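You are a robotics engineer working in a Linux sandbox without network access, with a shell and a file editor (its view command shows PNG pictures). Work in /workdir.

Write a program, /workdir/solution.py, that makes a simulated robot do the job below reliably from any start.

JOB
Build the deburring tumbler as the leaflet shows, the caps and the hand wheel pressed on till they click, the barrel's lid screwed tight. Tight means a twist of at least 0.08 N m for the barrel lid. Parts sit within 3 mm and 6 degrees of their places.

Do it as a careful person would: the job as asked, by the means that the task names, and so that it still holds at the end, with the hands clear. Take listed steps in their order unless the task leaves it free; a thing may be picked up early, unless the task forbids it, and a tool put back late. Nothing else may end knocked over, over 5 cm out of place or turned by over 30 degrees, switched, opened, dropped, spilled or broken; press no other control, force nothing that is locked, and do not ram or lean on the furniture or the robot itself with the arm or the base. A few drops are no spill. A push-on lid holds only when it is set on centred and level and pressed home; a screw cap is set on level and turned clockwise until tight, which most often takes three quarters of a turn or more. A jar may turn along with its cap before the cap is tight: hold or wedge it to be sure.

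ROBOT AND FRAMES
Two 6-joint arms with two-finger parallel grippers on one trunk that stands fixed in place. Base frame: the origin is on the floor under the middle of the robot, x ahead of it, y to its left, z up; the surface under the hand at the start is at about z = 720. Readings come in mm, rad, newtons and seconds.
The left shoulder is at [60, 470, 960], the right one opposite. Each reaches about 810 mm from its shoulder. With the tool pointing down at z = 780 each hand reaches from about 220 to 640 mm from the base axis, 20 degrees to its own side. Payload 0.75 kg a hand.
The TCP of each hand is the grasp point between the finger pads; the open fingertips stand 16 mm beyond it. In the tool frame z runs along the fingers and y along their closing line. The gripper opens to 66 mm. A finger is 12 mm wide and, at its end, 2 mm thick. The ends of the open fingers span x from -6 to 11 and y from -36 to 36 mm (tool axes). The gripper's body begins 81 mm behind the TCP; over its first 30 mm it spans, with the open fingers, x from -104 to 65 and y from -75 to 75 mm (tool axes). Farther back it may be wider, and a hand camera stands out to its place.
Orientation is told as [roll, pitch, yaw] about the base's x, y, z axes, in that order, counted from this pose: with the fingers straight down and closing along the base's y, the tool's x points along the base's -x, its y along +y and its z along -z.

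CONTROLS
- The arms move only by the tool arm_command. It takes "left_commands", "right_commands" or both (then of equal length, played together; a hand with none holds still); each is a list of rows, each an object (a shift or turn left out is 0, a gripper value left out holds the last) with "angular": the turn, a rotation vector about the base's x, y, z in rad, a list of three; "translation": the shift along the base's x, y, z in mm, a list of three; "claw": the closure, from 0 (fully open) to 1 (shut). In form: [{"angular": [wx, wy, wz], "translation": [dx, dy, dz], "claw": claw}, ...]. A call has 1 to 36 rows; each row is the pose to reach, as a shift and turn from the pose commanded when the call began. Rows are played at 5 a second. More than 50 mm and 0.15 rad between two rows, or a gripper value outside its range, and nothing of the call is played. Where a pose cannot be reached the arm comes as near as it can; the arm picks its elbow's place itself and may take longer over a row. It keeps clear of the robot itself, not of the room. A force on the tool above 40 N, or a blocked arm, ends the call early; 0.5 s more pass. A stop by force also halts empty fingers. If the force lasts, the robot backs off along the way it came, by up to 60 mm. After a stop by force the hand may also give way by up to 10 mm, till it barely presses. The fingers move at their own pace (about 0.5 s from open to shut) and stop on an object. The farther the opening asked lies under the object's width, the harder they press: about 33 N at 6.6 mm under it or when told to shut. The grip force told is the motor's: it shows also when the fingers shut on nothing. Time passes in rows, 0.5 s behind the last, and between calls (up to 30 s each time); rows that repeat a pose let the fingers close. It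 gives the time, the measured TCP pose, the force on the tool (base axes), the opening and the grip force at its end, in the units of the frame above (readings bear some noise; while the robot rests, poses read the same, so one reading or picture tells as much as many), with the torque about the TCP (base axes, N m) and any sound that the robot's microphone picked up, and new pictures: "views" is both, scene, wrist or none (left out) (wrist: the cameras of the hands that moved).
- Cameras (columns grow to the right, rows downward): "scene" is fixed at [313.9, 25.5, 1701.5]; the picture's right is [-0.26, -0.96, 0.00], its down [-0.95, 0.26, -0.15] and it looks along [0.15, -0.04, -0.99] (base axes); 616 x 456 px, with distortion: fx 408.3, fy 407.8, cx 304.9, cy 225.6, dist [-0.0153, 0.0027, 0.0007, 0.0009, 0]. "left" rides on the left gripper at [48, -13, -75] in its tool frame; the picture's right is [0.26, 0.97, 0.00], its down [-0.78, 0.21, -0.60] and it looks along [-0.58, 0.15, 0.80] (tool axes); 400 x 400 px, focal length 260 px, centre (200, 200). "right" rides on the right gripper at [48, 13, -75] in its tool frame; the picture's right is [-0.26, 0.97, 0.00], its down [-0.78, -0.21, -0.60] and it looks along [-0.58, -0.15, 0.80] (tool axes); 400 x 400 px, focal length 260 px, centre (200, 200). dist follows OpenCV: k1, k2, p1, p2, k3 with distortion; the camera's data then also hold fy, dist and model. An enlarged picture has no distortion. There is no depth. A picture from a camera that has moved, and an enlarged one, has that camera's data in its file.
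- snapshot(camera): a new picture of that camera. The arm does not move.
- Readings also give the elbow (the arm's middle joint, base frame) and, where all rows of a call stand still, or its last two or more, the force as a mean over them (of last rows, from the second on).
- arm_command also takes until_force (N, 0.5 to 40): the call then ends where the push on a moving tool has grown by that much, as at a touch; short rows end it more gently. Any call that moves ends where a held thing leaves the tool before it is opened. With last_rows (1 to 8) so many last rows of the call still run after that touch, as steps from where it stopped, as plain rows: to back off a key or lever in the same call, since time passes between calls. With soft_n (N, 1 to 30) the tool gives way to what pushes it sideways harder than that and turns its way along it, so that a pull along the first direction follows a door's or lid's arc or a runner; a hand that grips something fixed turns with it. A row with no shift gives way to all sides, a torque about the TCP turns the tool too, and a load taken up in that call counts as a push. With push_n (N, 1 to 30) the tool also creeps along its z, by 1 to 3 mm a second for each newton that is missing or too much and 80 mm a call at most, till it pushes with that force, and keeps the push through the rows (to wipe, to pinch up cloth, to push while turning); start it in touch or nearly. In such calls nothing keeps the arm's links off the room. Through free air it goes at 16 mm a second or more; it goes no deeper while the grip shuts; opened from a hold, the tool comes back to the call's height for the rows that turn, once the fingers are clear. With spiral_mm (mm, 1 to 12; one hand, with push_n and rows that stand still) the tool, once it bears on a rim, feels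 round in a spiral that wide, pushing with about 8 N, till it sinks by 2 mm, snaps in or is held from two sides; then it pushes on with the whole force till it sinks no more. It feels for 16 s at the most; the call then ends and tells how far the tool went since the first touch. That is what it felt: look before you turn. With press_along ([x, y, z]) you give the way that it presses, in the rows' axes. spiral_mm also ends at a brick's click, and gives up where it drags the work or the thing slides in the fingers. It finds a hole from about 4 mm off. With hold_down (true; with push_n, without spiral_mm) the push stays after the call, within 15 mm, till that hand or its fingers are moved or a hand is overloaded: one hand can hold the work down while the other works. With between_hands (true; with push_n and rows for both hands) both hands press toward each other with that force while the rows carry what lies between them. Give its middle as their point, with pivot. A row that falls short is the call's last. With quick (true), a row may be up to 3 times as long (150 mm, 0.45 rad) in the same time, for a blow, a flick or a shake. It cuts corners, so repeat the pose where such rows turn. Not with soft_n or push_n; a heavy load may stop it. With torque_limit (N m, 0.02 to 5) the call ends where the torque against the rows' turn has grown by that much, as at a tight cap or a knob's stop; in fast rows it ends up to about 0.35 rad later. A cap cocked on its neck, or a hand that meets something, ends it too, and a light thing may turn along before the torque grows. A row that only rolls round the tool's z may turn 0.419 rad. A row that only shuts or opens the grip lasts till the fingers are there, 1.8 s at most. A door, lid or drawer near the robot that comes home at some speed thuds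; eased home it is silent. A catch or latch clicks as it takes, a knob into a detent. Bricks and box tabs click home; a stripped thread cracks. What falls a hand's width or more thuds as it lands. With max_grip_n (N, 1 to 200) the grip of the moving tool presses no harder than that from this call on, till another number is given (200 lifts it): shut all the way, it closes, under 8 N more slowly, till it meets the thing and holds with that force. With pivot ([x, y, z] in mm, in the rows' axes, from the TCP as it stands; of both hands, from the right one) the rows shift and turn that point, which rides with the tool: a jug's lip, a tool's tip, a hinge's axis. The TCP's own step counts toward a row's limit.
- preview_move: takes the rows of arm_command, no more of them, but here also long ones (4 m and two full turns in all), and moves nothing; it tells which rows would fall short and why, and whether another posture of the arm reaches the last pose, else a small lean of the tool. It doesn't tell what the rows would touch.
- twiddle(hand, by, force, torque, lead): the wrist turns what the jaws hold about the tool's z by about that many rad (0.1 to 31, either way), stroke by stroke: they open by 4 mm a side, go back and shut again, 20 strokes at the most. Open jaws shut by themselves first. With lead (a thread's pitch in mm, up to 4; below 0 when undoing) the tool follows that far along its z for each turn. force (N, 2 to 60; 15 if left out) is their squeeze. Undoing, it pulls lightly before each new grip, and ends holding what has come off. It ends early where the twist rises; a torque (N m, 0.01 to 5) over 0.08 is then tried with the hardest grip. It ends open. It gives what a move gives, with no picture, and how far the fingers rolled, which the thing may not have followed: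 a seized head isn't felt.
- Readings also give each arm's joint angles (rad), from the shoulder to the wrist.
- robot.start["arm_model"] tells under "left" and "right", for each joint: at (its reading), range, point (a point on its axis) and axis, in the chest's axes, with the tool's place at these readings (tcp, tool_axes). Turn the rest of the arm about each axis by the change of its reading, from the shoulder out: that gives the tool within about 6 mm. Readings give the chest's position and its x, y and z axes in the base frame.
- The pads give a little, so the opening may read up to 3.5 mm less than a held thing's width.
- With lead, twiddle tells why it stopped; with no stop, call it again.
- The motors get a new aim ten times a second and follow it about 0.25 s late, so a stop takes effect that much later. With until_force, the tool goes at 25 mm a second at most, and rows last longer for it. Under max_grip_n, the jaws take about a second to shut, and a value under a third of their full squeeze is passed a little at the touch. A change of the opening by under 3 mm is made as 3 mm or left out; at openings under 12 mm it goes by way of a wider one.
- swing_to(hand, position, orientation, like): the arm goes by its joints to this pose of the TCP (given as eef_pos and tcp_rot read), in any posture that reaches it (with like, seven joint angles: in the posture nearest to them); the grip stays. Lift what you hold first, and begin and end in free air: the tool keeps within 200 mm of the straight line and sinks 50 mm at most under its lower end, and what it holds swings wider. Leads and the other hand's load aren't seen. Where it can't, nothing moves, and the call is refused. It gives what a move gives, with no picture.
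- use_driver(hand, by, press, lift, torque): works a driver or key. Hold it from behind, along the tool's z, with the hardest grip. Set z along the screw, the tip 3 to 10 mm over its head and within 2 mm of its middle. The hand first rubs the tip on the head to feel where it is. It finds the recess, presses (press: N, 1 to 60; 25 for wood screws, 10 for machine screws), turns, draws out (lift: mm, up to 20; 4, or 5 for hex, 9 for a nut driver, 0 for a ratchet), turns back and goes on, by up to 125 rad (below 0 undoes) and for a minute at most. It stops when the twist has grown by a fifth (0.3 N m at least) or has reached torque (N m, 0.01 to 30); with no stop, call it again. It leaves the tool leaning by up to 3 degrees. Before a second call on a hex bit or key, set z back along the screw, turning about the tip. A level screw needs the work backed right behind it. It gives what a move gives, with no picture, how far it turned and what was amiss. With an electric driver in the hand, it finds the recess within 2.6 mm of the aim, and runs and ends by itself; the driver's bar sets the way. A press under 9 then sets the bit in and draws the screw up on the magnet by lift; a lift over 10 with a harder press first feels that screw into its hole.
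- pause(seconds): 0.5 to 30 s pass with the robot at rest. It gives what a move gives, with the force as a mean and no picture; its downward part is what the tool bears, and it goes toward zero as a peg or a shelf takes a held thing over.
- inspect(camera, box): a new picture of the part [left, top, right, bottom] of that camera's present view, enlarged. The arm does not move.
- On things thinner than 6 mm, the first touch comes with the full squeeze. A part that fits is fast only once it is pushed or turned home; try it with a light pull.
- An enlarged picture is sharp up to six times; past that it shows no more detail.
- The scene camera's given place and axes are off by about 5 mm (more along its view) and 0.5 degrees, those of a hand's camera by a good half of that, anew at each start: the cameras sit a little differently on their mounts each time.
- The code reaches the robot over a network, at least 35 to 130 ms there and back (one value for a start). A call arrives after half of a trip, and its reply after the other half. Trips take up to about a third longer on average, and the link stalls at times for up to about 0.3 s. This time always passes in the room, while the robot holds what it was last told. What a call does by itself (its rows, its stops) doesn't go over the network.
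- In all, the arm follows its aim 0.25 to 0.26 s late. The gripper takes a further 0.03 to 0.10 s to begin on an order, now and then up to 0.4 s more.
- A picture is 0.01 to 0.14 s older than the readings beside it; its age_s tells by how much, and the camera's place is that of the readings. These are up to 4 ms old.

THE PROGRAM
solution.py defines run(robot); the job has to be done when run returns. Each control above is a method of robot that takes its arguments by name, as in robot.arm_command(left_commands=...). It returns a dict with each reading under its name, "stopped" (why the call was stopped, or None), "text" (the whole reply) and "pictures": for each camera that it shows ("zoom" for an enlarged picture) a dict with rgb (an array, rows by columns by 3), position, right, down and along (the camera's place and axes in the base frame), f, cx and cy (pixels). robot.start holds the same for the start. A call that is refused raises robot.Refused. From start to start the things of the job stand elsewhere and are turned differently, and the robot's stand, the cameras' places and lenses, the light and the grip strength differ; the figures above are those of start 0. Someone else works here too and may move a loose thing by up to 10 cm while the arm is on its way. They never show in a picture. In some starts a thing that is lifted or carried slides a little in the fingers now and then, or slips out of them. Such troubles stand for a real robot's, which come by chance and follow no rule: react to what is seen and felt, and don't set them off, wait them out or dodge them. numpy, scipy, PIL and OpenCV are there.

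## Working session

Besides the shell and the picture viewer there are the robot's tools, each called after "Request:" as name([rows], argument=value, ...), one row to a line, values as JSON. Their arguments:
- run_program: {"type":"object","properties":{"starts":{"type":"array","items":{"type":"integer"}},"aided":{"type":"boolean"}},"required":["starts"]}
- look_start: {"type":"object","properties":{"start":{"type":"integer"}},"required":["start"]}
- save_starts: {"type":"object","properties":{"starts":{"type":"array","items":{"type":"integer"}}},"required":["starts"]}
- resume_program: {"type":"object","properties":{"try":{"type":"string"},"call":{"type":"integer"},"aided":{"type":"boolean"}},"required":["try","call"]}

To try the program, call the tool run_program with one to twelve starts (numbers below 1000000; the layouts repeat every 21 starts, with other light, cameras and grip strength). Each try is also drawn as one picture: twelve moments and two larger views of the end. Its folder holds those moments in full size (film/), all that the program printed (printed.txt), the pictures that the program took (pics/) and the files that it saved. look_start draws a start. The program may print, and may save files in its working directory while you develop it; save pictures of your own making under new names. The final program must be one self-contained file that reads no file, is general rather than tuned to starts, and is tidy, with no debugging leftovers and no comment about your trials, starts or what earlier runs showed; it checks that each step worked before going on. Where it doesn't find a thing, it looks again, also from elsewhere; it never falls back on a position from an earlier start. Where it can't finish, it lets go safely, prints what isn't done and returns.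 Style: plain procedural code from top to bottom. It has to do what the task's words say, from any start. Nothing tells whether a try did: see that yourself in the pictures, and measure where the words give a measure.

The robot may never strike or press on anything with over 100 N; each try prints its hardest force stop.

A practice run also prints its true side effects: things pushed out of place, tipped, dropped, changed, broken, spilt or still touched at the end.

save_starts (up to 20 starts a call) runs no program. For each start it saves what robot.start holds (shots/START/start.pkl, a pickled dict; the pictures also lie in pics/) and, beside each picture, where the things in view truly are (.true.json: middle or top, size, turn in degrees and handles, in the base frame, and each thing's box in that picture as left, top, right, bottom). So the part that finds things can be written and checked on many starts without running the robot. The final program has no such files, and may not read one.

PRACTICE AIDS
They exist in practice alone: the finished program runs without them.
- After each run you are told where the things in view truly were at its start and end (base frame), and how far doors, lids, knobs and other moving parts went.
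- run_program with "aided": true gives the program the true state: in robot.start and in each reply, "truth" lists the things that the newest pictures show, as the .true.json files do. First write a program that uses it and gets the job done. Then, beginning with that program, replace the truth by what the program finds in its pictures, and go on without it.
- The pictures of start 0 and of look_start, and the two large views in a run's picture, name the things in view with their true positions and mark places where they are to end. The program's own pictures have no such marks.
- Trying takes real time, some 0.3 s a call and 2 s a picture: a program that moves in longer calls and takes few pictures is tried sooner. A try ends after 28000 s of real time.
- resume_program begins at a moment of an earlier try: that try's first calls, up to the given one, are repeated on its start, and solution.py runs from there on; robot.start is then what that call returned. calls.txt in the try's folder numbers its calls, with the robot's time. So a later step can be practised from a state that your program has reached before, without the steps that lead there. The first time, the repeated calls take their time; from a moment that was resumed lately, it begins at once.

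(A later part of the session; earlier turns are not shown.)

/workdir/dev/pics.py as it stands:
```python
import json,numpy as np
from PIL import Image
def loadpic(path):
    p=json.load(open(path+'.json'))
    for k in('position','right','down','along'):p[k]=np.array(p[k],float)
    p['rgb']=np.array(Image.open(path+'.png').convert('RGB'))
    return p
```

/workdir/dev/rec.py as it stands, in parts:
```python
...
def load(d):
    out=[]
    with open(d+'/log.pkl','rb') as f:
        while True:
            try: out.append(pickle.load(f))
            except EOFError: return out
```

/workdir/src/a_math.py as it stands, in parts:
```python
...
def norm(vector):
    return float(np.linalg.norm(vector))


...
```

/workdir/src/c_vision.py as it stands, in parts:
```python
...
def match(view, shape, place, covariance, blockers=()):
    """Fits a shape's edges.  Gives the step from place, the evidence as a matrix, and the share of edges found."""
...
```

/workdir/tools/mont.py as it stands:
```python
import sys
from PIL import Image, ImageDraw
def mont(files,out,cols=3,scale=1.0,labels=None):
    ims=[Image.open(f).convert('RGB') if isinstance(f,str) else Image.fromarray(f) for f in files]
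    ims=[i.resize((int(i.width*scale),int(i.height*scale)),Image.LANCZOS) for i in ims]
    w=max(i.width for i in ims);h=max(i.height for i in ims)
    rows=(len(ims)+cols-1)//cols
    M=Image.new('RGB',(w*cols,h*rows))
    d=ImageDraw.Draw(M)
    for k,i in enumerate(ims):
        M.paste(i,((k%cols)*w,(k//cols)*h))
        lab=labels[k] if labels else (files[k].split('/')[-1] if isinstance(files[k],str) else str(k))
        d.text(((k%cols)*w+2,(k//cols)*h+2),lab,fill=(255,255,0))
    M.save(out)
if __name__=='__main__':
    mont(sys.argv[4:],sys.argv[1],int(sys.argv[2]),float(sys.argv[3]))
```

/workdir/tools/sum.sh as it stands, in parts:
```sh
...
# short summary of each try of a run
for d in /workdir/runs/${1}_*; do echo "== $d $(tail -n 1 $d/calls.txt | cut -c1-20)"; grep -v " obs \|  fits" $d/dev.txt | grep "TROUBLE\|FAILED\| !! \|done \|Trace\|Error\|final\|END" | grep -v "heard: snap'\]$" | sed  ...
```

```bash
cd /workdir; for d in runs/036_*; do echo == $d; grep "in place" $d/dev.txt | cut -c1-120 | head -n 22; done
```

```text
== runs/036_start0
[80] in place pan 0.9771597221190432 0.82 [ 0.29 -1.2   7.84 -0.4   0.22 -0.08]
[84] in place pan 0.9968115918688456 0.68 [ 0.67 -1.02  8.27 -1.37  0.23  0.05]
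[142] in place block 2 0.8831253626510618 0.16 [ 72.33 -20.83  10.42   0.28  -0.24  -0.33]
[167] in place block 1 0.7661458212166056 0.2 [72.45 21.   10.37  0.1  -0.   -0.28]
[212] in place block 3 0.8919181981838841 0.13 [-71.79 -20.55  10.3    0.62  -0.22  -0.02]
[262] in place block 4 0.8606572537097404 0.16 [-71.67  20.93  10.31   0.26   0.02   0.2 ]
[288] in place drive 0.6863295126483562 0.25 [  -0.71  -21.3    47.33 -126.14   -0.28 -128.16]
[310] in place idle 0.6267825364754553 0.39 [   1.16   21.04   47.48 -125.85    0.28 -128.66]
[403] in place cap 2 0.86345899084331 0.52 [-73.23  20.91  46.1    0.13  -0.3   -0.11]
[437] in place cap 1 0.8997002844865029 0.92 [-74.23 -20.11  45.69  -0.38  -0.08   0.46]
[443] in place pan 0.9948007167393244 0.34 [ 0.95  0.16 10.17 -0.07  0.28 -0.11]
[443] in place block 2 0.9430522013861531 0.13 [ 71.61 -21.06   9.97   0.06  -0.    -0.12]
[443] in place block 1 0.9439478748827237 0.22 [71.33 21.01  9.97  0.43  0.12 -0.05]
[443] in place block 3 None 0.0 [-72. -21.  10.   0.   0.   0.]
[443] in place block 4 None 0.0 [-72.  21.  10.   0.   0.   0.]
[443] in place drive 0.559106378666828 0.91 [  -0.8   -20.87   47.44 -132.46   -1.24 -120.68]
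[443] in place idle 0.6490159642863106 0.19 [ -0.55  20.87  47.39 126.02  -0.4  128.17]
[443] in place cap 2 0.9363556288998254 0.08 [-71.94  21.12  47.02   0.49   0.04  -0.  ]
[443] in place cap 1 0.9698901328093369 0.73 [-72.59 -20.45  45.09  -3.61   1.11   0.6 ]
[471] in place drive 0.5371640827427511 0.78 [  1.59 -19.    47.32 121.61  -2.25 130.69]
[502] in place cap 4 0.930270453455706 0.29 [71.73 21.09 47.79  0.38 -0.44 -0.12]
[534] in place cap 3 0.9091459071705974 0.49 [ 72.51 -20.98  48.43   0.28  -1.03   0.36]
== runs/036_start1
[124] in place pan 0.9779051054399207 1.08 [-2.01 -0.55  7.82  0.88 -1.74  0.43]
[128] in place pan 0.9145376146640971 0.91 [-0.32 -0.89  7.53  0.46 -1.44 -0.35]
== runs/036_start3
[76] in place pan 0.946364977466543 0.98 [ 0.06 -0.88  7.21 -0.03  1.4  -0.16]
[80] in place pan 0.9966373979306857 0.74 [ 0.58 -0.62  7.94 -1.04  0.85  0.18]
[119] in place block 1 0.9241940215349221 0.14 [ 72.57 -21.09  10.15   0.44  -0.69   0.02]
[163] in place block 3 0.8804356853435625 0.16 [71.51 20.76  9.91  0.23  0.33 -0.18]
[211] in place block 2 0.8869460798131379 0.07 [-72.02 -20.83  10.02   0.39   0.06   0.31]
[256] in place block 4 0.8942591464460362 0.09 [-71.8   20.7   10.04  -0.11  -0.4    0.35]
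[280] in place drive 0.7755737561574293 0.19 [  -0.    -21.14   47.37 -125.87   -0.43 -128.26]
[304] in place idle 0.7723922875038353 0.14 [  -0.32   20.77   47.57 -126.43   -0.26 -127.89]
[336] in place cap 1 0.8520409228595054 0.65 [-73.51  21.46  45.88  -0.16  -0.25   0.05]
[370] in place cap 3 0.8417544446951178 0.58 [-73.31 -20.21  46.32  -0.16  -0.56  -0.02]
[405] in place cap 2 0.9115717199515116 0.2 [72.21 20.78 47.51  0.36 -0.96 -0.05]
[434] in place cap 4 0.9209743234121058 0.25 [ 71.77 -20.78  47.66   0.24  -0.89  -0.09]
[484] in place wheel 0.9798863525830366 0.4 [ 92.16 -20.75  47.31   0.19  90.25   0.25]
[510] in place barrel 0.8758016009342837 0.08 [ 43.53  -0.05  78.    -0.07 -90.32  -0.04]
[606] in place pan 0.9294522142326209 0.34 [ 0.95  0.19 10.09 -0.12  0.29 -0.04]
[606] in place block 1 None 0.0 [ 72. -21.  10.   0.   0.   0.]
[606] in place block 3 None 0.0 [72. 21. 10.  0.  0.  0.]
[606] in place block 2 None 0.0 [-72. -21.  10.   0.   0.   0.]
[606] in place block 4 None 0.0 [-72.  21.  10.   0.   0.   0.]
[606] in place drive 0.5658431749095021 0.67 [ -1.33 -22.47  47.29 126.49  -0.21 127.89]
[606] in place idle 0.7921918688317863 0.35 [  -1.02   21.22   47.43 -126.84   -0.03 -127.69]
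[606] in place cap 1 0.9738848484540157 0.16 [-72.31  21.12  47.05   0.1   -0.33   0.99]
== runs/036_start4
[129] in place pan 0.9098795612929755 0.94 [-2.21 -1.02  8.89 -0.39 -1.12  0.32]
[133] in place pan 0.997743588877311 0.45 [-0.75 -1.01  9.31 -1.25 -0.56 -0.05]
[173] in place pan 0.9977764817198411 0.41 [-0.79 -0.91  9.92 -0.16 -0.33 -0.02]
[207] in place pan 0.9977836946575684 0.41 [-0.79 -0.9   9.9  -0.15 -0.32 -0.02]
[264] in place block 2 0.9186457085710427 0.64 [ 73.86 -21.37  11.37  -0.55  -1.27  -0.12]
[311] in place block 4 0.8218870581101143 0.61 [73.91 20.57 11.04 -0.45 -1.02  0.19]
[357] in place block 3 0.8558118615045086 0.18 [-71.45 -20.99  10.32  -0.06  -0.3    0.18]
[403] in place block 1 0.9271290541981669 0.15 [-72.06  20.57  10.23  -0.09   0.14  -0.2 ]
[424] in place drive 0.7951187569895425 0.57 [ -1.58 -21.58  47.67 126.61  -0.01 127.9 ]
[448] in place idle 0.7668294256036162 0.23 [  -0.55   21.25   47.06 -126.42   -0.14 -128.03]
[480] in place cap 2 0.9274042060154147 1.15 [-74.78  22.05  45.08  -0.68   1.38   0.29]
[486] in place pan 0.9982563239109138 0.34 [-0.89 -0.12 10.29  0.14 -0.41 -0.03]
[486] in place block 2 0.9688070293742587 0.15 [ 71.89 -21.27   9.88   0.39   0.07  -0.15]
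[486] in place block 4 0.9711914816155444 0.11 [72.02 20.79  9.89  0.21  0.12 -0.29]
[486] in place block 3 0.9543775431552316 0.14 [-72.2  -21.3    9.88   0.01  -0.16  -0.16]
[486] in place block 1 None 0.0 [-72.  21.  10.   0.   0.   0.]
[486] in place drive 0.5842662823985185 0.42 [   0.04  -21.78   47.4  -129.81   -0.44 -124.32]
[486] in place idle 0.7023214749810405 0.37 [   1.06   21.3    47.4  -128.58   -0.17 -125.81]
[486] in place cap 2 0.9913081064833467 0.49 [-72.74  21.46  45.79  -0.95   1.07   0.15]
[532] in place cap 3 0.9197510925285616 1.02 [-74.5  -20.04  45.48  -0.26   0.36   0.22]
[538] in place pan 0.998236853872643 0.34 [-0.9  -0.1  10.3   0.13 -0.39 -0.01]
[538] in place block 2 0.978486129601136 0.19 [ 71.72 -21.28   9.82   0.33  -0.21  -0.18]
== runs/036_start6
[87] in place pan 0.9768764611066632 0.33 [-0.08 -0.78  9.27 -0.66 -0.5   0.17]
[156] in place block 1 0.9143626863988362 0.13 [ 71.87 -21.26   9.98   0.18  -0.13   0.53]
[201] in place block 4 0.7990683292567731 0.21 [71.38 21.16 10.58  0.29  0.87 -0.09]
[226] in place block 3 0.9500972804630471 0.11 [-71.95 -20.48   9.87   0.65  -0.15   0.45]
[303] in place pan 0.9860966264917714 0.28 [-0.49 -0.65  9.67 -0.55 -0.36 -0.17]
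[303] in place block 1 0.9475771869034175 0.04 [ 72.14 -20.95   9.99   0.02  -0.03   0.01]
[303] in place block 4 0.9312039638518875 0.06 [72.13 21.11 10.02 -0.16 -0.17 -0.12]
[303] in place block 3 0.902518803155573 0.07 [-72.01 -20.93  10.02  -0.01   0.41   0.13]
[339] in place block 2 0.9506221902823381 0.17 [-71.47  20.83  10.29   0.17  -0.42   0.42]
[361] in place drive 0.7421852157580298 0.44 [ -1.21 -21.48  47.   127.07   0.53 127.48]
[383] in place idle 0.7314115463186119 0.29 [  -0.79   21.33   47.23 -126.96   -0.23 -127.51]
[419] in place cap 4 0.9108457621448467 1.04 [-74.37  21.31  44.86  -0.22   1.03   0.14]
[425] in place pan 0.8828537435452728 0.26 [-0.63  0.37  9.97 -0.22 -0.1  -0.05]
[425] in place block 1 0.9741119238610878 0.1 [ 72.14 -21.15   9.95   0.24   0.07  -0.14]
[425] in place block 4 0.9818896648617208 0.06 [71.89 21.19  9.99  0.11 -0.02 -0.21]
[425] in place block 3 0.9083799118023147 0.2 [-72.61 -21.22   9.95   0.3    0.31   0.18]
[425] in place block 2 None 0.0 [-72.  21.  10.   0.   0.   0.]
[425] in place drive 0.6166433459358288 1.03 [  -1.3   -21.56   47.47 -132.9    -1.75 -119.77]
[425] in place idle 0.71950460551704 0.35 [  -1.05   21.12   47.37 -126.34   -0.15 -128.08]
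[425] in place cap 4 0.9836105239481437 0.5 [-72.79  21.19  45.68   0.35   0.64  -0.1 ]
[454] in place drive 0.755811064604022 0.3 [ -0.7  -20.45  47.39 126.79   0.25 127.67]
[494] in place cap 2 0.914607243180926 0.9 [-74.29 -20.74  45.61  -0.28   0.02   0.04]
== runs/036_start9
[76] in place pan 0.8102678912707312 0.37 [-0.45 -0.44  9.11 -0.24 -0.42 -0.14]
[104] in place pan 0.9971259133912339 0.34 [-0.92 -0.36  9.5   0.16  0.61 -0.13]
[159] in place block 4 0.9569306911752138 0.16 [ 72.1  -20.49  10.31   0.41  -0.1   -0.11]
[203] in place block 1 0.8751051093642439 0.18 [72.34 20.42 10.1  -0.26 -0.34  0.06]
[232] in place pan 0.9976578298479751 0.26 [-0.55 -0.46  9.67 -0.11  0.08 -0.24]
[232] in place block 4 0.9180014391884413 0.13 [ 71.97 -20.64   9.98  -0.02  -0.1    0.07]
[232] in place block 1 0.9552676893318296 0.1 [72.25 20.81  9.98  0.05 -0.11  0.29]
[286] in place block 2 0.9638437115603633 0.11 [-72.24 -20.63   9.91   0.24   0.21   0.37]
[309] in place block 3 0.8802814912009553 0.05 [-72.03  21.17   9.9    0.2   -0.07   0.15]
[337] in place drive 0.7995521446436102 0.3 [ -0.28 -20.18  47.06 126.59   0.29 127.89]
[359] in place idle 0.790155757263197 0.14 [  -0.35   21.13   47.22 -126.58    0.23 -127.77]
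[389] in place cap 1 0.8222217574000825 0.74 [-74.08  21.28  46.21  -0.47   0.38   0.15]
[421] in place cap 4 0.8606447922149482 0.25 [-72.43 -20.5   47.25  -0.08  -0.73  -0.23]
[473] in place cap 3 0.9406320111010202 0.22 [71.78 21.29 47.52  0.19 -0.53 -0.16]
[506] in place cap 2 0.922392669592099 0.27 [ 72.04 -20.68  47.75   0.16  -0.65   0.03]
[551] in place wheel 0.9332155319813863 0.17 [ 91.38 -20.69  47.41   0.12  90.34   0.25]
[596] in place barrel 0.9315300055396065 0.31 [ 42.4    0.21  78.01   0.06 -90.08   0.19]
[758] in place pan None 0.0 [ 0.  0. 10.  0.  0.  0.]
[758] in place block 4 None 0.0 [ 72. -21.  10.   0.   0.   0.]
[758] in place block 1 None 0.0 [72. 21. 10.  0.  0.  0.]
[758] in place block 2 None 0.0 [-72. -21.  10.   0.   0.   0.]
[758] in place block 3 None 0.0 [-72.  21.  10.   0.   0.   0.]
```

```bash
cd /workdir; d=runs/036_start4; grep -v " obs " $d/dev.txt | sed 's/np.float64//g' | awk -F'[][]' '($2>=60 && $2<=130) || ($2>=664 && $2<=730)' | cut -c1-260; sed -n '78,84p;698,708p' $d/calls.txt | cut -c1-200; ls $d | head -n 30; ls $d/film
```

```text
[72] survey [] [('barrel', '[-183.36   19.61    0.03    0.04    0.04  -53.63]'), ('pan', '[  40.51 -145.23   -0.04    0.01    0.01   -2.04]'), ('drive', '[ -94.21  111.34   20.04 -125.31   -4.21 -125.31]'), ('idle', '[-97.42 161.25  20.05   3.03 -89.96   3.01]
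[72] checkpoint 00pan_72
[72] ==== take pan right 0 57 2.6 [  40.51 -145.23   -0.04    0.01    0.01   -2.04]
[82]    !! stopped in row 4 (right hand): the held thing left the tool; the commanded pose is now the measured one ['stopped in row 4 (right hand): the held thing left the tool; the commanded pose is now the measured one']
[82] TROUBLE the right arm did not get there: stopped in row 4 (right hand): the held thing left the tool; the commanded pose is now the measured one
[91]   fits pan [0.16, 0.19]
[105] pan [  40.33 -162.1    19.94] 5992 1.6912897416508184
[105] survey [] [('barrel', '[-183.39   19.61    0.05    0.04    0.05  -53.64]'), ('pan', '[  41.59 -161.27   -0.07    0.03   -0.02  176.26]'), ('drive', '[ -94.21  111.35   20.08 -125.32   -4.2  -125.3 ]'), ('idle', '[-97.42 161.26  20.09   3.03 -89.95   3.  
[105] checkpoint 00pan_105
[105] ==== take pan right 0 57 2.6 [  41.59 -161.27   -0.07    0.03   -0.02  176.26]
[115]   fits pan [0.84, 0.88]
[115] hold pan True [-1.79  0.1  -0.87 -0.13 -0.82  0.06]
[118]   fits pan [0.82, 0.66, 0.66]
[118] hold pan True [-1.14  0.19 -1.21 -0.24 -0.95  0.2 ]
[120] hover [ 3.86  2.89 15.95]
[121] guide [4.0, 2.5, 9] (0, 0, 0) -> [4.23 2.95 8.32] [-3.89  0.05  4.5 ]
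[122] guide [4.0, 2.5, 8] [0, 0, -3] -> [4.22 3.   7.94] [-0.56  0.14  9.5 ]
[123] guide [-4.0, -1.5, 7] [-1, -2.5, -3.5] -> [-0.09 -0.94  2.97] [21.56  1.28  6.79]
[124] guide [-2.0, -1, 3] [0, -1, -3.5] -> [-0.13 -0.96  0.21] [-13.3    2.5   -0.49]
[125] guide [0, 0, -1] [0, 0, -5] -> [-0.6  -1.01 -0.59] [-13.65   0.44   2.  ]
[129] in place pan 0.9098795612929755 0.94 [-2.21 -1.02  8.89 -0.39 -1.12  0.32]
[129] TROUBLE the pan is not seen at its place
[664] in place wheel 0.9661369164069449 0.19 [ 91.48 -21.22  47.45   0.25  90.11  -0.  ]
[664] done wheel TRUE hand wheel [ 98.3 -21.9  47. ] yaw -45.0 tilt 90 base [491.0, -110.0, 730.0] -135.0
[664] checkpoint 12barrel_664
[664] ==== take barrel left 60 56 3.3 [-183.19   19.35    0.04    0.05    0.07  -53.48]
[667]   fits barrel [0.78, 0.79]
[680]   fits barrel [0.86, 0.86, 0.86]
[680] hold barrel True [-1.66 -0.48  0.92  0.21  0.05 -0.37]
[682] hold barrel True [-1.65 -0.55  0.9   0.24  0.02 -0.42]
[692]   fits barrel [0.75, 0.76]
[692] ==== take barrel right 78 56 1.4 [  -0.23 -140.57   -0.13    0.02    0.03 -100.16]
[695]   fits barrel [0.86, 0.88]
[704]   fits barrel [0.73, 0.84, 0.69]
[704] hold barrel True [-0.84 -0.03 -2.02 -0.03  0.4   0.13]
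[705]    !! stopped in row 7 (right hand): the held thing left the tool; the commanded pose is now the measured one ['heard: thud, thud', 'stopped in row 7 (right hand): the held thing left the tool; the commanded pose is now the measured one']
[705] TROUBLE the right arm did not get there: stopped in row 7 (right hand): the held thing left the tool; the commanded pose is now the measured one
[712] in place pan 0.9749856872435364 0.3 [-0.75 -0.13 10.35  0.12 -0.39 -0.01]
[712] in place block 2 None 0.0 [ 72. -21.  10.   0.   0.   0.]
[712] in place block 4 None 0.0 [72. 21. 10.  0.  0.  0.]
[712] in place block 3 None 0.0 [-72. -21.  10.   0.   0.   0.]
[712] in place block 1 None 0.0 [-72.  21.  10.   0.   0.   0.]
[712]   fits drive [0.57, 0.57]
[712] in place drive 0.5684567713329517 0.22 [  -0.46  -21.25   47.4  -128.74   -0.05 -125.77]
[712]   fits idle [0.72, 0.68]
[712] in place idle 0.7201611734034269 0.45 [   1.32   21.17   47.55 -127.88   -0.08 -126.6 ]
[712] in place cap 2 0.9933335410564852 0.09 [-72.15  21.22  47.08  -0.05  -0.06  -0.1 ]
[712]   fits cap 3 [0.88, 0.92]
[712] in place cap 3 0.8781643753614449 0.16 [-72.43 -20.91  47.08  -0.23  -0.11   0.13]
[712]   fits cap 4 [0.88, 0.89]
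[712] in place cap 4 0.8773859642799872 0.1 [72.04 20.72 46.97  0.18 -0.19  0.15]
[712]   fits cap 1 [0.82, 0.94]
[712] in place cap 1 0.9422895637090175 0.72 [ 72.72 -22.    46.61  -4.06  -1.49  -0.46]
[712] in place wheel 0.8982701001419487 0.18 [ 90.47 -21.07  47.16   0.25  89.6   -0.25]
[713]   fits barrel [0.01, 0.04]
[727] survey ['barrel'] [('lid', '[ 177.45   74.56    0.      0.      0.05 -148.04]')]
[727] checkpoint 12barrel_727
[727] TROUBLE no barrel is to be seen
[730] in place pan 0.9983337991228786 0.3 [-0.77 -0.11 10.3   0.13 -0.4  -0.05]
[730] in place block 2 None 0.0 [ 72. -21.  10.   0.   0.   0.]
[730] in place block 4 None 0.0 [72. 21. 10.  0.  0.  0.]
[730] in place block 3 None 0.0 [-72. -21.  10.   0.   0.   0.]
[730] in place block 1 None 0.0 [-72.  21.  10.   0.   0.   0.]
[730]   fits drive [0.55, 0.57]
[730] in place drive 0.552532885681126 0.12 [ -0.17 -21.26  47.35 127.42  -0.19 126.96]
[730]   fits idle [0.68, 0.68]
[730] in place idle 0.6824734020462827 0.16 [ -0.43  21.16  47.56 127.15  -0.08 127.33]
[730] in place cap 2 0.9934445169493137 0.09 [-72.12  21.21  47.07  -0.04  -0.06  -0.09]
[730]   fits cap 3 [0.88, 0.99]
[730] in place cap 3 0.9921207077398789 0.61 [-72.5  -21.1   46.41  -3.68  -0.07   0.26]
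[730] in place cap 4 0.8845126459970971 0.1 [72.07 20.71 46.97  0.18 -0.19  0.15]
[730]   fits cap 1 [0.82, 0.94]
[730] in place cap 1 0.942503466289196 0.72 [ 72.76 -22.01  46.63  -4.06  -1.49  -0.45]
[730] in place wheel 0.9006379582523736 0.18 [ 90.49 -21.08  47.17   0.21  89.65  -0.21]
78 72.2 s arm_command
79 72.9 s arm_command
80 73.0 s snapshot
81 74.5 s arm_command
82 76.7 s arm_command
83 77.6 s arm_command
84 78.6 s arm_command
698 817.5 s arm_command
699 819.1 s arm_command
700 819.8 s arm_command
701 819.9 s snapshot
702 821.4 s arm_command
703 822.8 s arm_command
704 822.8 s snapshot
705 825.5 s arm_command
706 826.5 s arm_command
707 827.4 s arm_command
708 828.4 s arm_command
calls.txt
cp_00pan_105.pkl
cp_00pan_52.pkl
cp_00pan_72.pkl
cp_01block_146.pkl
cp_01block_186.pkl
cp_01block_220.pkl
cp_02block_264.pkl
cp_03block_311.pkl
cp_04block_357.pkl
cp_05drive_403.pkl
cp_06idle_424.pkl
cp_07cap_448.pkl
cp_08cap_492.pkl
cp_09cap_543.pkl
cp_10cap_574.pkl
cp_11wheel_613.pkl
cp_12barrel_664.pkl
cp_12barrel_727.pkl
cp_12barrel_744.pkl
cp_12barrel_761.pkl
cp_12barrel_778.pkl
cp_12barrel_795.pkl
dev.txt
film
film.png
log.pkl
o0008.jpg
o0012.jpg
o0013.jpg
00_0s.png
01_30s.png
02_68s.png
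03_103s.png
04_148s.png
05_233s.png
06_319s.png
07_501s.png
08_586s.png
09_688s.png
10_849s.png
11_988s.png
```

View /workdir/runs/036_start4/film.png

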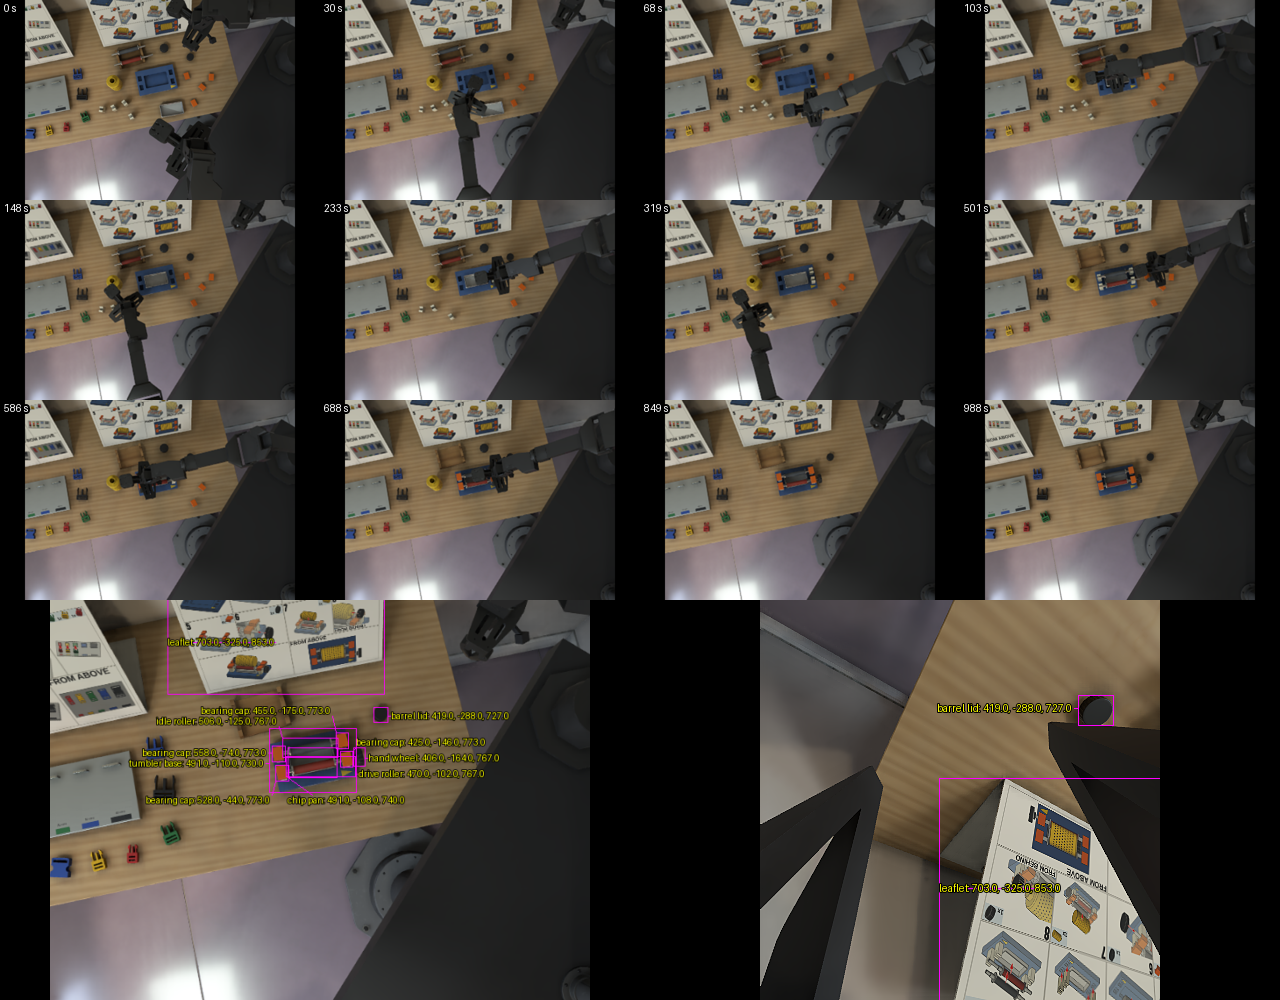

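```bash
cd /workdir; cat dev/rec.py; cat dev/replay.py; cat dev/load.py; ls runs/036_start4/pics | tail -n 80 | head -n 30; cat runs/036_start4/printed.txt | tail -n 30
```

```text
"""development only: records every call and reply"""
import pickle,time,numpy as np
class Rec:
    def __init__(s,robot):
        s._r=robot; s.start=robot.start; s.Refused=robot.Refused; s.n=0; s.f=open('log.pkl','wb'); s._log('start',{},robot.start)
    def _log(s,name,kw,r):
        q={k:v for k,v in r.items() if k!='pictures'}
        q['pictures']={c:{k:v for k,v in p.items() if k!='rgb'} for c,p in r.get('pictures',{}).items()}
        pickle.dump((s.n,name,kw,q),s.f); s.f.flush()
    def __getattr__(s,name):
        fn=getattr(s._r,name)
        def call(**kw):
            s.n+=1
            r=fn(**kw); s._log(name,kw,r); return r
        return call
def load(d):
    out=[]
    with open(d+'/log.pkl','rb') as f:
        while True:
            try: out.append(pickle.load(f))
            except EOFError: return out
"""replays a recorded run with its own replies"""
exec(open('/workdir/dev/load.py').read())
class Stop(Exception): pass
class Replay:
    class Refused(Exception): pass
    def __init__(s,d,upto=10**9,hook=None):
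        s.L=rec.load(d);s.upto=upto;s.n=0;s.P={}
        for n,c,z,f,st in runpics(d): s.P.setdefault(n,{})['zoom' if z else c]=f
        s.byn={n:(name,kw,q) for n,name,kw,q in s.L};s.start=s.reply(0)
    def reply(s,n): return dict(s.byn[n][2],pictures={c:loadpic(f) for c,f in s.P.get(n,{}).items()})
    def __getattr__(s,name):
        def call(**kw):
            if s.n>=s.upto or s.n+1 not in s.byn: raise Stop()
            mv=('arm_command','swing_to')
            if name in mv and s.byn[s.n+1][0] not in mv: return dict(s.last,pictures={})
            s.n+=1
            while s.byn[s.n][0]!=name and name not in mv:
                if s.byn[s.n][0] in mv: take_readings(s.byn[s.n][2])
                s.n+=1
            if s.byn[s.n][0] in mv: s.last=s.byn[s.n][2]
            return s.reply(s.n)
        return call
def replay(d,upto,cp=None):
    import io;global LOG
    r=Replay(d,upto);old=LOG;LOG=io.StringIO()
    try:
        if cp:
            restore(r,f'{d}/{cp}')
            for todo in steps_left(): do_step(todo)
        else: run(r)
    except Stop: pass
    LOG=old;return r
def truth_of(r,n,what):
    return [t for t in r.byn[n][2].get('truth') or [] if t['name']==what]
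import glob
for _f in sorted(glob.glob('/workdir/src/*.py'))+['/workdir/dev/dev.py']: exec(compile(open(_f).read(),_f,'exec'))
from pics import loadpic
from mont import mont
S.balance={k:np.ones(3,np.float32) for k in('left','right','scene')}
S.robot=None
def runpics(d):
    L=rec.load(d);fs=sorted(glob.glob(d+'/pics/*.png'));groups={}
    for f in fs: groups.setdefault(f.split('/')[-1].split('_')[0],[]).append(f[:-4])
    groups=[groups[k] for k in sorted(groups,key=int)]
    i=0;state={}
    for n,name,kw,r in L:
        state=dict(state,**{k:v for k,v in r.items() if k!='pictures'})
        if r['pictures']:
            for c in r['pictures']:
                f=[f for f in groups[i] if f.endswith(c)][0]
                yield n,(kw['camera'] if c=='zoom' else c),c=='zoom',f,state
            i+=1
748_right.json
748_right.png
749_zoom.json
749_zoom.png
754_right.json
754_right.png
757_right.json
757_right.png
765_zoom.json
765_zoom.png
766_zoom.json
766_zoom.png
767_zoom.json
767_zoom.png
768_zoom.json
768_zoom.png
770_left.json
770_left.png
773_right.json
773_right.png
777_right.json
777_right.png
780_left.json
780_left.png
784_zoom.json
784_zoom.png
785_zoom.json
785_zoom.png
786_zoom.json
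786_zoom.png
Trouble: the block 4 is no longer where it was
Trouble: the right arm did not get there: stopped in row 4 (right hand): the held thing left the tool; the commanded pose is now the measured one
Trouble: the pan is not seen at its place
Trouble: the base is no longer where it was
Trouble: the barrel is no longer where it was
Could not put the part back: the drive is no longer where it was
Trouble: the cap 2 is not seen at its place
Trouble: the cap 3 is not seen at its place
Trouble: the right arm did not get there: stopped in row 7 (right hand): the held thing left the tool; the commanded pose is now the measured one
Trouble: no barrel is to be seen
Trouble: no barrel is to be seen
Trouble: no barrel is to be seen
Trouble: no barrel is to be seen
Trouble: no barrel is to be seen
Not done: barrel, lid
```

```bash
cd /workdir; grep -l "held thing left" runs/*/dev.txt; echo; grep -c "==== take" runs/*/dev.txt | grep -v ":0" | tr '\n' ' '; echo; python3 - <<'E'
import glob,re,numpy as np
for f in sorted(glob.glob('runs/*/dev.txt')):
    last=None
    for l in open(f):
        if '==== take' in l: last=None;tk=l.strip()[:45]
        m=re.match(r'\[(\d+)\] hold (.*?) (True|False) \[(.*)\]',l)
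        if m:
            v=np.array(m[4].split(),float)
            if m[3]=='False' or np.linalg.norm(v[:3])>4 or abs(v[3:]).max()>5 or (last is not None and np.linalg.norm(v[:3]-last[:3])>2): print(f[5:-8],l.strip(),'| prev',last)
            last=v
        if 'held thing left' in l and 'TROUBLE' not in l: print(f[5:-8],'SLIP',l[:6],tk if 'tk' in dir() else '')
E
```

```text
runs/032_start5/dev.txt
runs/035_start9/dev.txt
runs/036_start4/dev.txt

runs/034_start0/dev.txt:1 runs/034_start6/dev.txt:12 runs/035_start0/dev.txt:9 runs/035_start3/dev.txt:9 runs/035_start6/dev.txt:14 runs/035_start9/dev.txt:1 runs/036_start0/dev.txt:20 runs/036_start1/dev.txt:2 runs/036_start3/dev.txt:18 runs/036_start4/dev.txt:22 runs/036_start6/dev.txt:22 runs/036_start9/dev.txt:22 
032_start5 SLIP [697]  
035_start9 SLIP [64]   [53] ==== take pan right 0 57 2.8 [  30.76 -1
036_start0 [179] hold block 3 True [-2.73  0.13 -3.87  0.07  1.18  0.08] | prev None
036_start0 [181] hold block 3 True [ 0.06  0.14 -1.79  0.16  0.79  0.06] | prev [-2.73  0.13 -3.87  0.07  1.18  0.08]
036_start0 [273] hold drive True [-3.91 -0.11  1.21 -0.03  0.73 -0.05] | prev None
036_start0 [276] hold drive True [-4.   -0.12  1.33  0.01  0.59  0.03] | prev [-3.91 -0.11  1.21 -0.03  0.73 -0.05]
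036_start0 [677] hold drive True [ 0.44  0.06  5.72 -0.   -0.6   0.01] | prev None
036_start0 [680] hold drive True [1.19 0.01 6.67 0.04 1.07 0.08] | prev [ 0.44  0.06  5.72 -0.   -0.6   0.01]
036_start1 [109] hold pan True [-4.22 -0.03  4.49  0.08 -0.94 -0.  ] | prev None
036_start1 [112] hold pan True [-4.24  0.06  4.36  0.01 -1.   -0.14] | prev [-4.22 -0.03  4.49  0.08 -0.94 -0.  ]
036_start4 SLIP [82]   [72] ==== take pan right 0 57 2.6 [  40.51 -1
036_start4 [198] hold block 2 True [-0.17  0.13  0.72 -0.1  -0.02  0.16] | prev [-1.26  0.06 -1.16  0.01 -0.41  0.07]
036_start4 [230] hold block 2 False [ 0.17  0.   -1.45  0.   -0.14  0.  ] | prev None
036_start4 [232] hold block 2 True [ 5.58 -0.1  15.74  0.02  3.33 -0.05] | prev [ 0.17  0.   -1.45  0.   -0.14  0.  ]
036_start4 SLIP [705]  [692] ==== take barrel right 78 56 1.4 [  -0.
036_start6 [134] hold block 1 True [ 2.18 -0.2  -1.76  0.21  5.34 -0.18] | prev [-0.51 -0.11 -0.35  0.11 -0.12 -0.02]
036_start6 [145] hold block 1 True [ 3.51 -0.21 -2.94  0.22  7.8  -0.28] | prev [ 2.18 -0.2  -1.76  0.21  5.34 -0.18]
036_start6 [258] hold block 2 True [ 3.69 -0.12 11.84  0.04 -5.65 -0.07] | prev None
036_start6 [261] hold block 2 True [ 3.88 -0.19 12.12  0.06 -5.37 -0.11] | prev [ 3.69 -0.12 11.84  0.04 -5.65 -0.07]
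036_start6 [275] hold block 2 True [ 9.23 -0.07  8.8  -0.04  3.51  0.01] | prev [ 3.88 -0.19 12.12  0.06 -5.37 -0.11]
036_start6 [293] hold block 2 True [12.6   0.08  5.31 -0.15  9.6   0.12] | prev [ 9.23 -0.07  8.8  -0.04  3.51  0.01]
036_start6 [442] hold drive True [ 3.4  -0.13 -1.2   0.13  6.28  0.35] | prev None
036_start6 [445] hold drive True [ 3.4  -0.2  -1.21  0.13  6.28  0.38] | prev [ 3.4  -0.13 -1.2   0.13  6.28  0.35]
```

```bash
cd /workdir; python3 - <<'E'
import sys;sys.path.insert(0,'dev')
import rec,numpy as np
for d,a,b in (('036_start4',79,84),('036_start4',700,708)):
    L=rec.load('runs/'+d)
    for n,name,kw,q in L:
        if a<=n<=b:
            print(n,name,q.get('clock'),q.get('right_eef_pos'),q.get('right_tcp_rot'),q.get('right_grip_width'),q.get('right_grip_force'),len(kw.get('right_commands',[])),[l for l in q['text'].split('\n') if l.startswith('heard')])
            for t in q.get('truth') or []:
                if t['name'] in('chip pan','tumbler barrel'): print('     ',t['name'],t['centre'],t['yaw'],t['tilt'])
E
```

```text
79 arm_command 72.9 [361.5, -33.8, 746.6] [0.042, -0.01, 0.714] 66.0 0.1 1 []
      chip pan [360.0, -35.0, 730.0] -137.0 0
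      tumbler barrel [634.0, 6.0, 769.0] 60.0 0
80 snapshot None None None None None 0 []
      chip pan [360.0, -35.0, 730.0] -137.0 0
      tumbler barrel [634.0, 6.0, 769.0] 60.0 0
81 arm_command 74.5 [361.5, -33.1, 747.2] [0.047, -0.011, 0.714] 55.9 33.5 1 []
      chip pan [360.0, -35.0, 730.0] -137.0 0
      tumbler barrel [634.0, 6.0, 769.0] 60.0 0
82 arm_command 76.7 [361.2, -33.1, 776.5] [0.049, -0.014, 0.716] 0.0 25.0 4 []
      chip pan [348.0, -25.0, 730.0] -139.0 0
      tumbler barrel [634.0, 6.0, 769.0] 60.0 0
83 arm_command 77.6 [361.1, -33.2, 776.4] [0.049, -0.014, 0.716] 0.0 25.0 0 []
      chip pan [348.0, -25.0, 730.0] -139.0 0
      tumbler barrel [634.0, 6.0, 769.0] 60.0 0
84 arm_command 78.6 [361.1, -33.3, 776.4] [0.049, -0.014, 0.716] 0.0 24.8 2 []
      chip pan [348.0, -25.0, 730.0] -139.0 0
      tumbler barrel [634.0, 6.0, 769.0] 60.0 0
700 arm_command 819.8 [402.3, -30.4, 794.2] [-0.012, -1.372, 0.89] 66.0 0.1 1 []
      chip pan [491.0, -108.0, 740.0] -135.0 0
      tumbler barrel [393.0, -11.0, 769.0] 45.0 0
701 snapshot None None None None None 0 []
      chip pan [491.0, -108.0, 740.0] -135.0 0
      tumbler barrel [393.0, -11.0, 769.0] 45.0 0
702 arm_command 821.4 [401.4, -30.6, 794.6] [-0.009, -1.373, 0.89] 54.8 33.2 1 []
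      chip pan [491.0, -108.0, 740.0] -135.0 0
      tumbler barrel [392.0, -11.0, 769.0] 45.0 0
703 arm_command 822.8 [400.4, -30.9, 820.9] [-0.005, -1.368, 0.885] 54.8 32.9 4 []
      chip pan [491.0, -108.0, 740.0] -135.0 0
      tumbler barrel [392.0, -12.0, 795.0] 45.0 0
704 snapshot None None None None None 0 []
      chip pan [491.0, -108.0, 740.0] -135.0 0
      tumbler barrel [392.0, -12.0, 795.0] 45.0 0
705 arm_command 825.5 [461.9, -6.9, 891.5] [-0.014, -1.246, 0.85] 0.0 25.0 20 ['heard: thud, thud']
      chip pan [491.0, -108.0, 740.0] -135.0 0
      tumbler barrel [160.0, 564.0, 77.0] -45.0 74
706 arm_command 826.5 [461.9, -7.0, 891.5] [-0.014, -1.246, 0.85] 0.0 25.5 0 []
      chip pan [491.0, -108.0, 740.0] -135.0 0
      tumbler barrel [-111.0, 800.0, 28.0] -14.0 90
707 arm_command 827.4 [461.9, -7.0, 891.4] [-0.014, -1.246, 0.85] 0.0 25.0 2 []
      chip pan [491.0, -108.0, 740.0] -135.0 0
      tumbler barrel [-185.0, 818.0, 28.0] 166.0 90
708 arm_command 828.4 [461.7, -6.7, 891.6] [-0.014, -1.247, 0.854] 10.0 0.0 1 []
      chip pan [491.0, -108.0, 740.0] -135.0 0
      tumbler barrel [-185.0, 818.0, 28.0] 166.0 90
```

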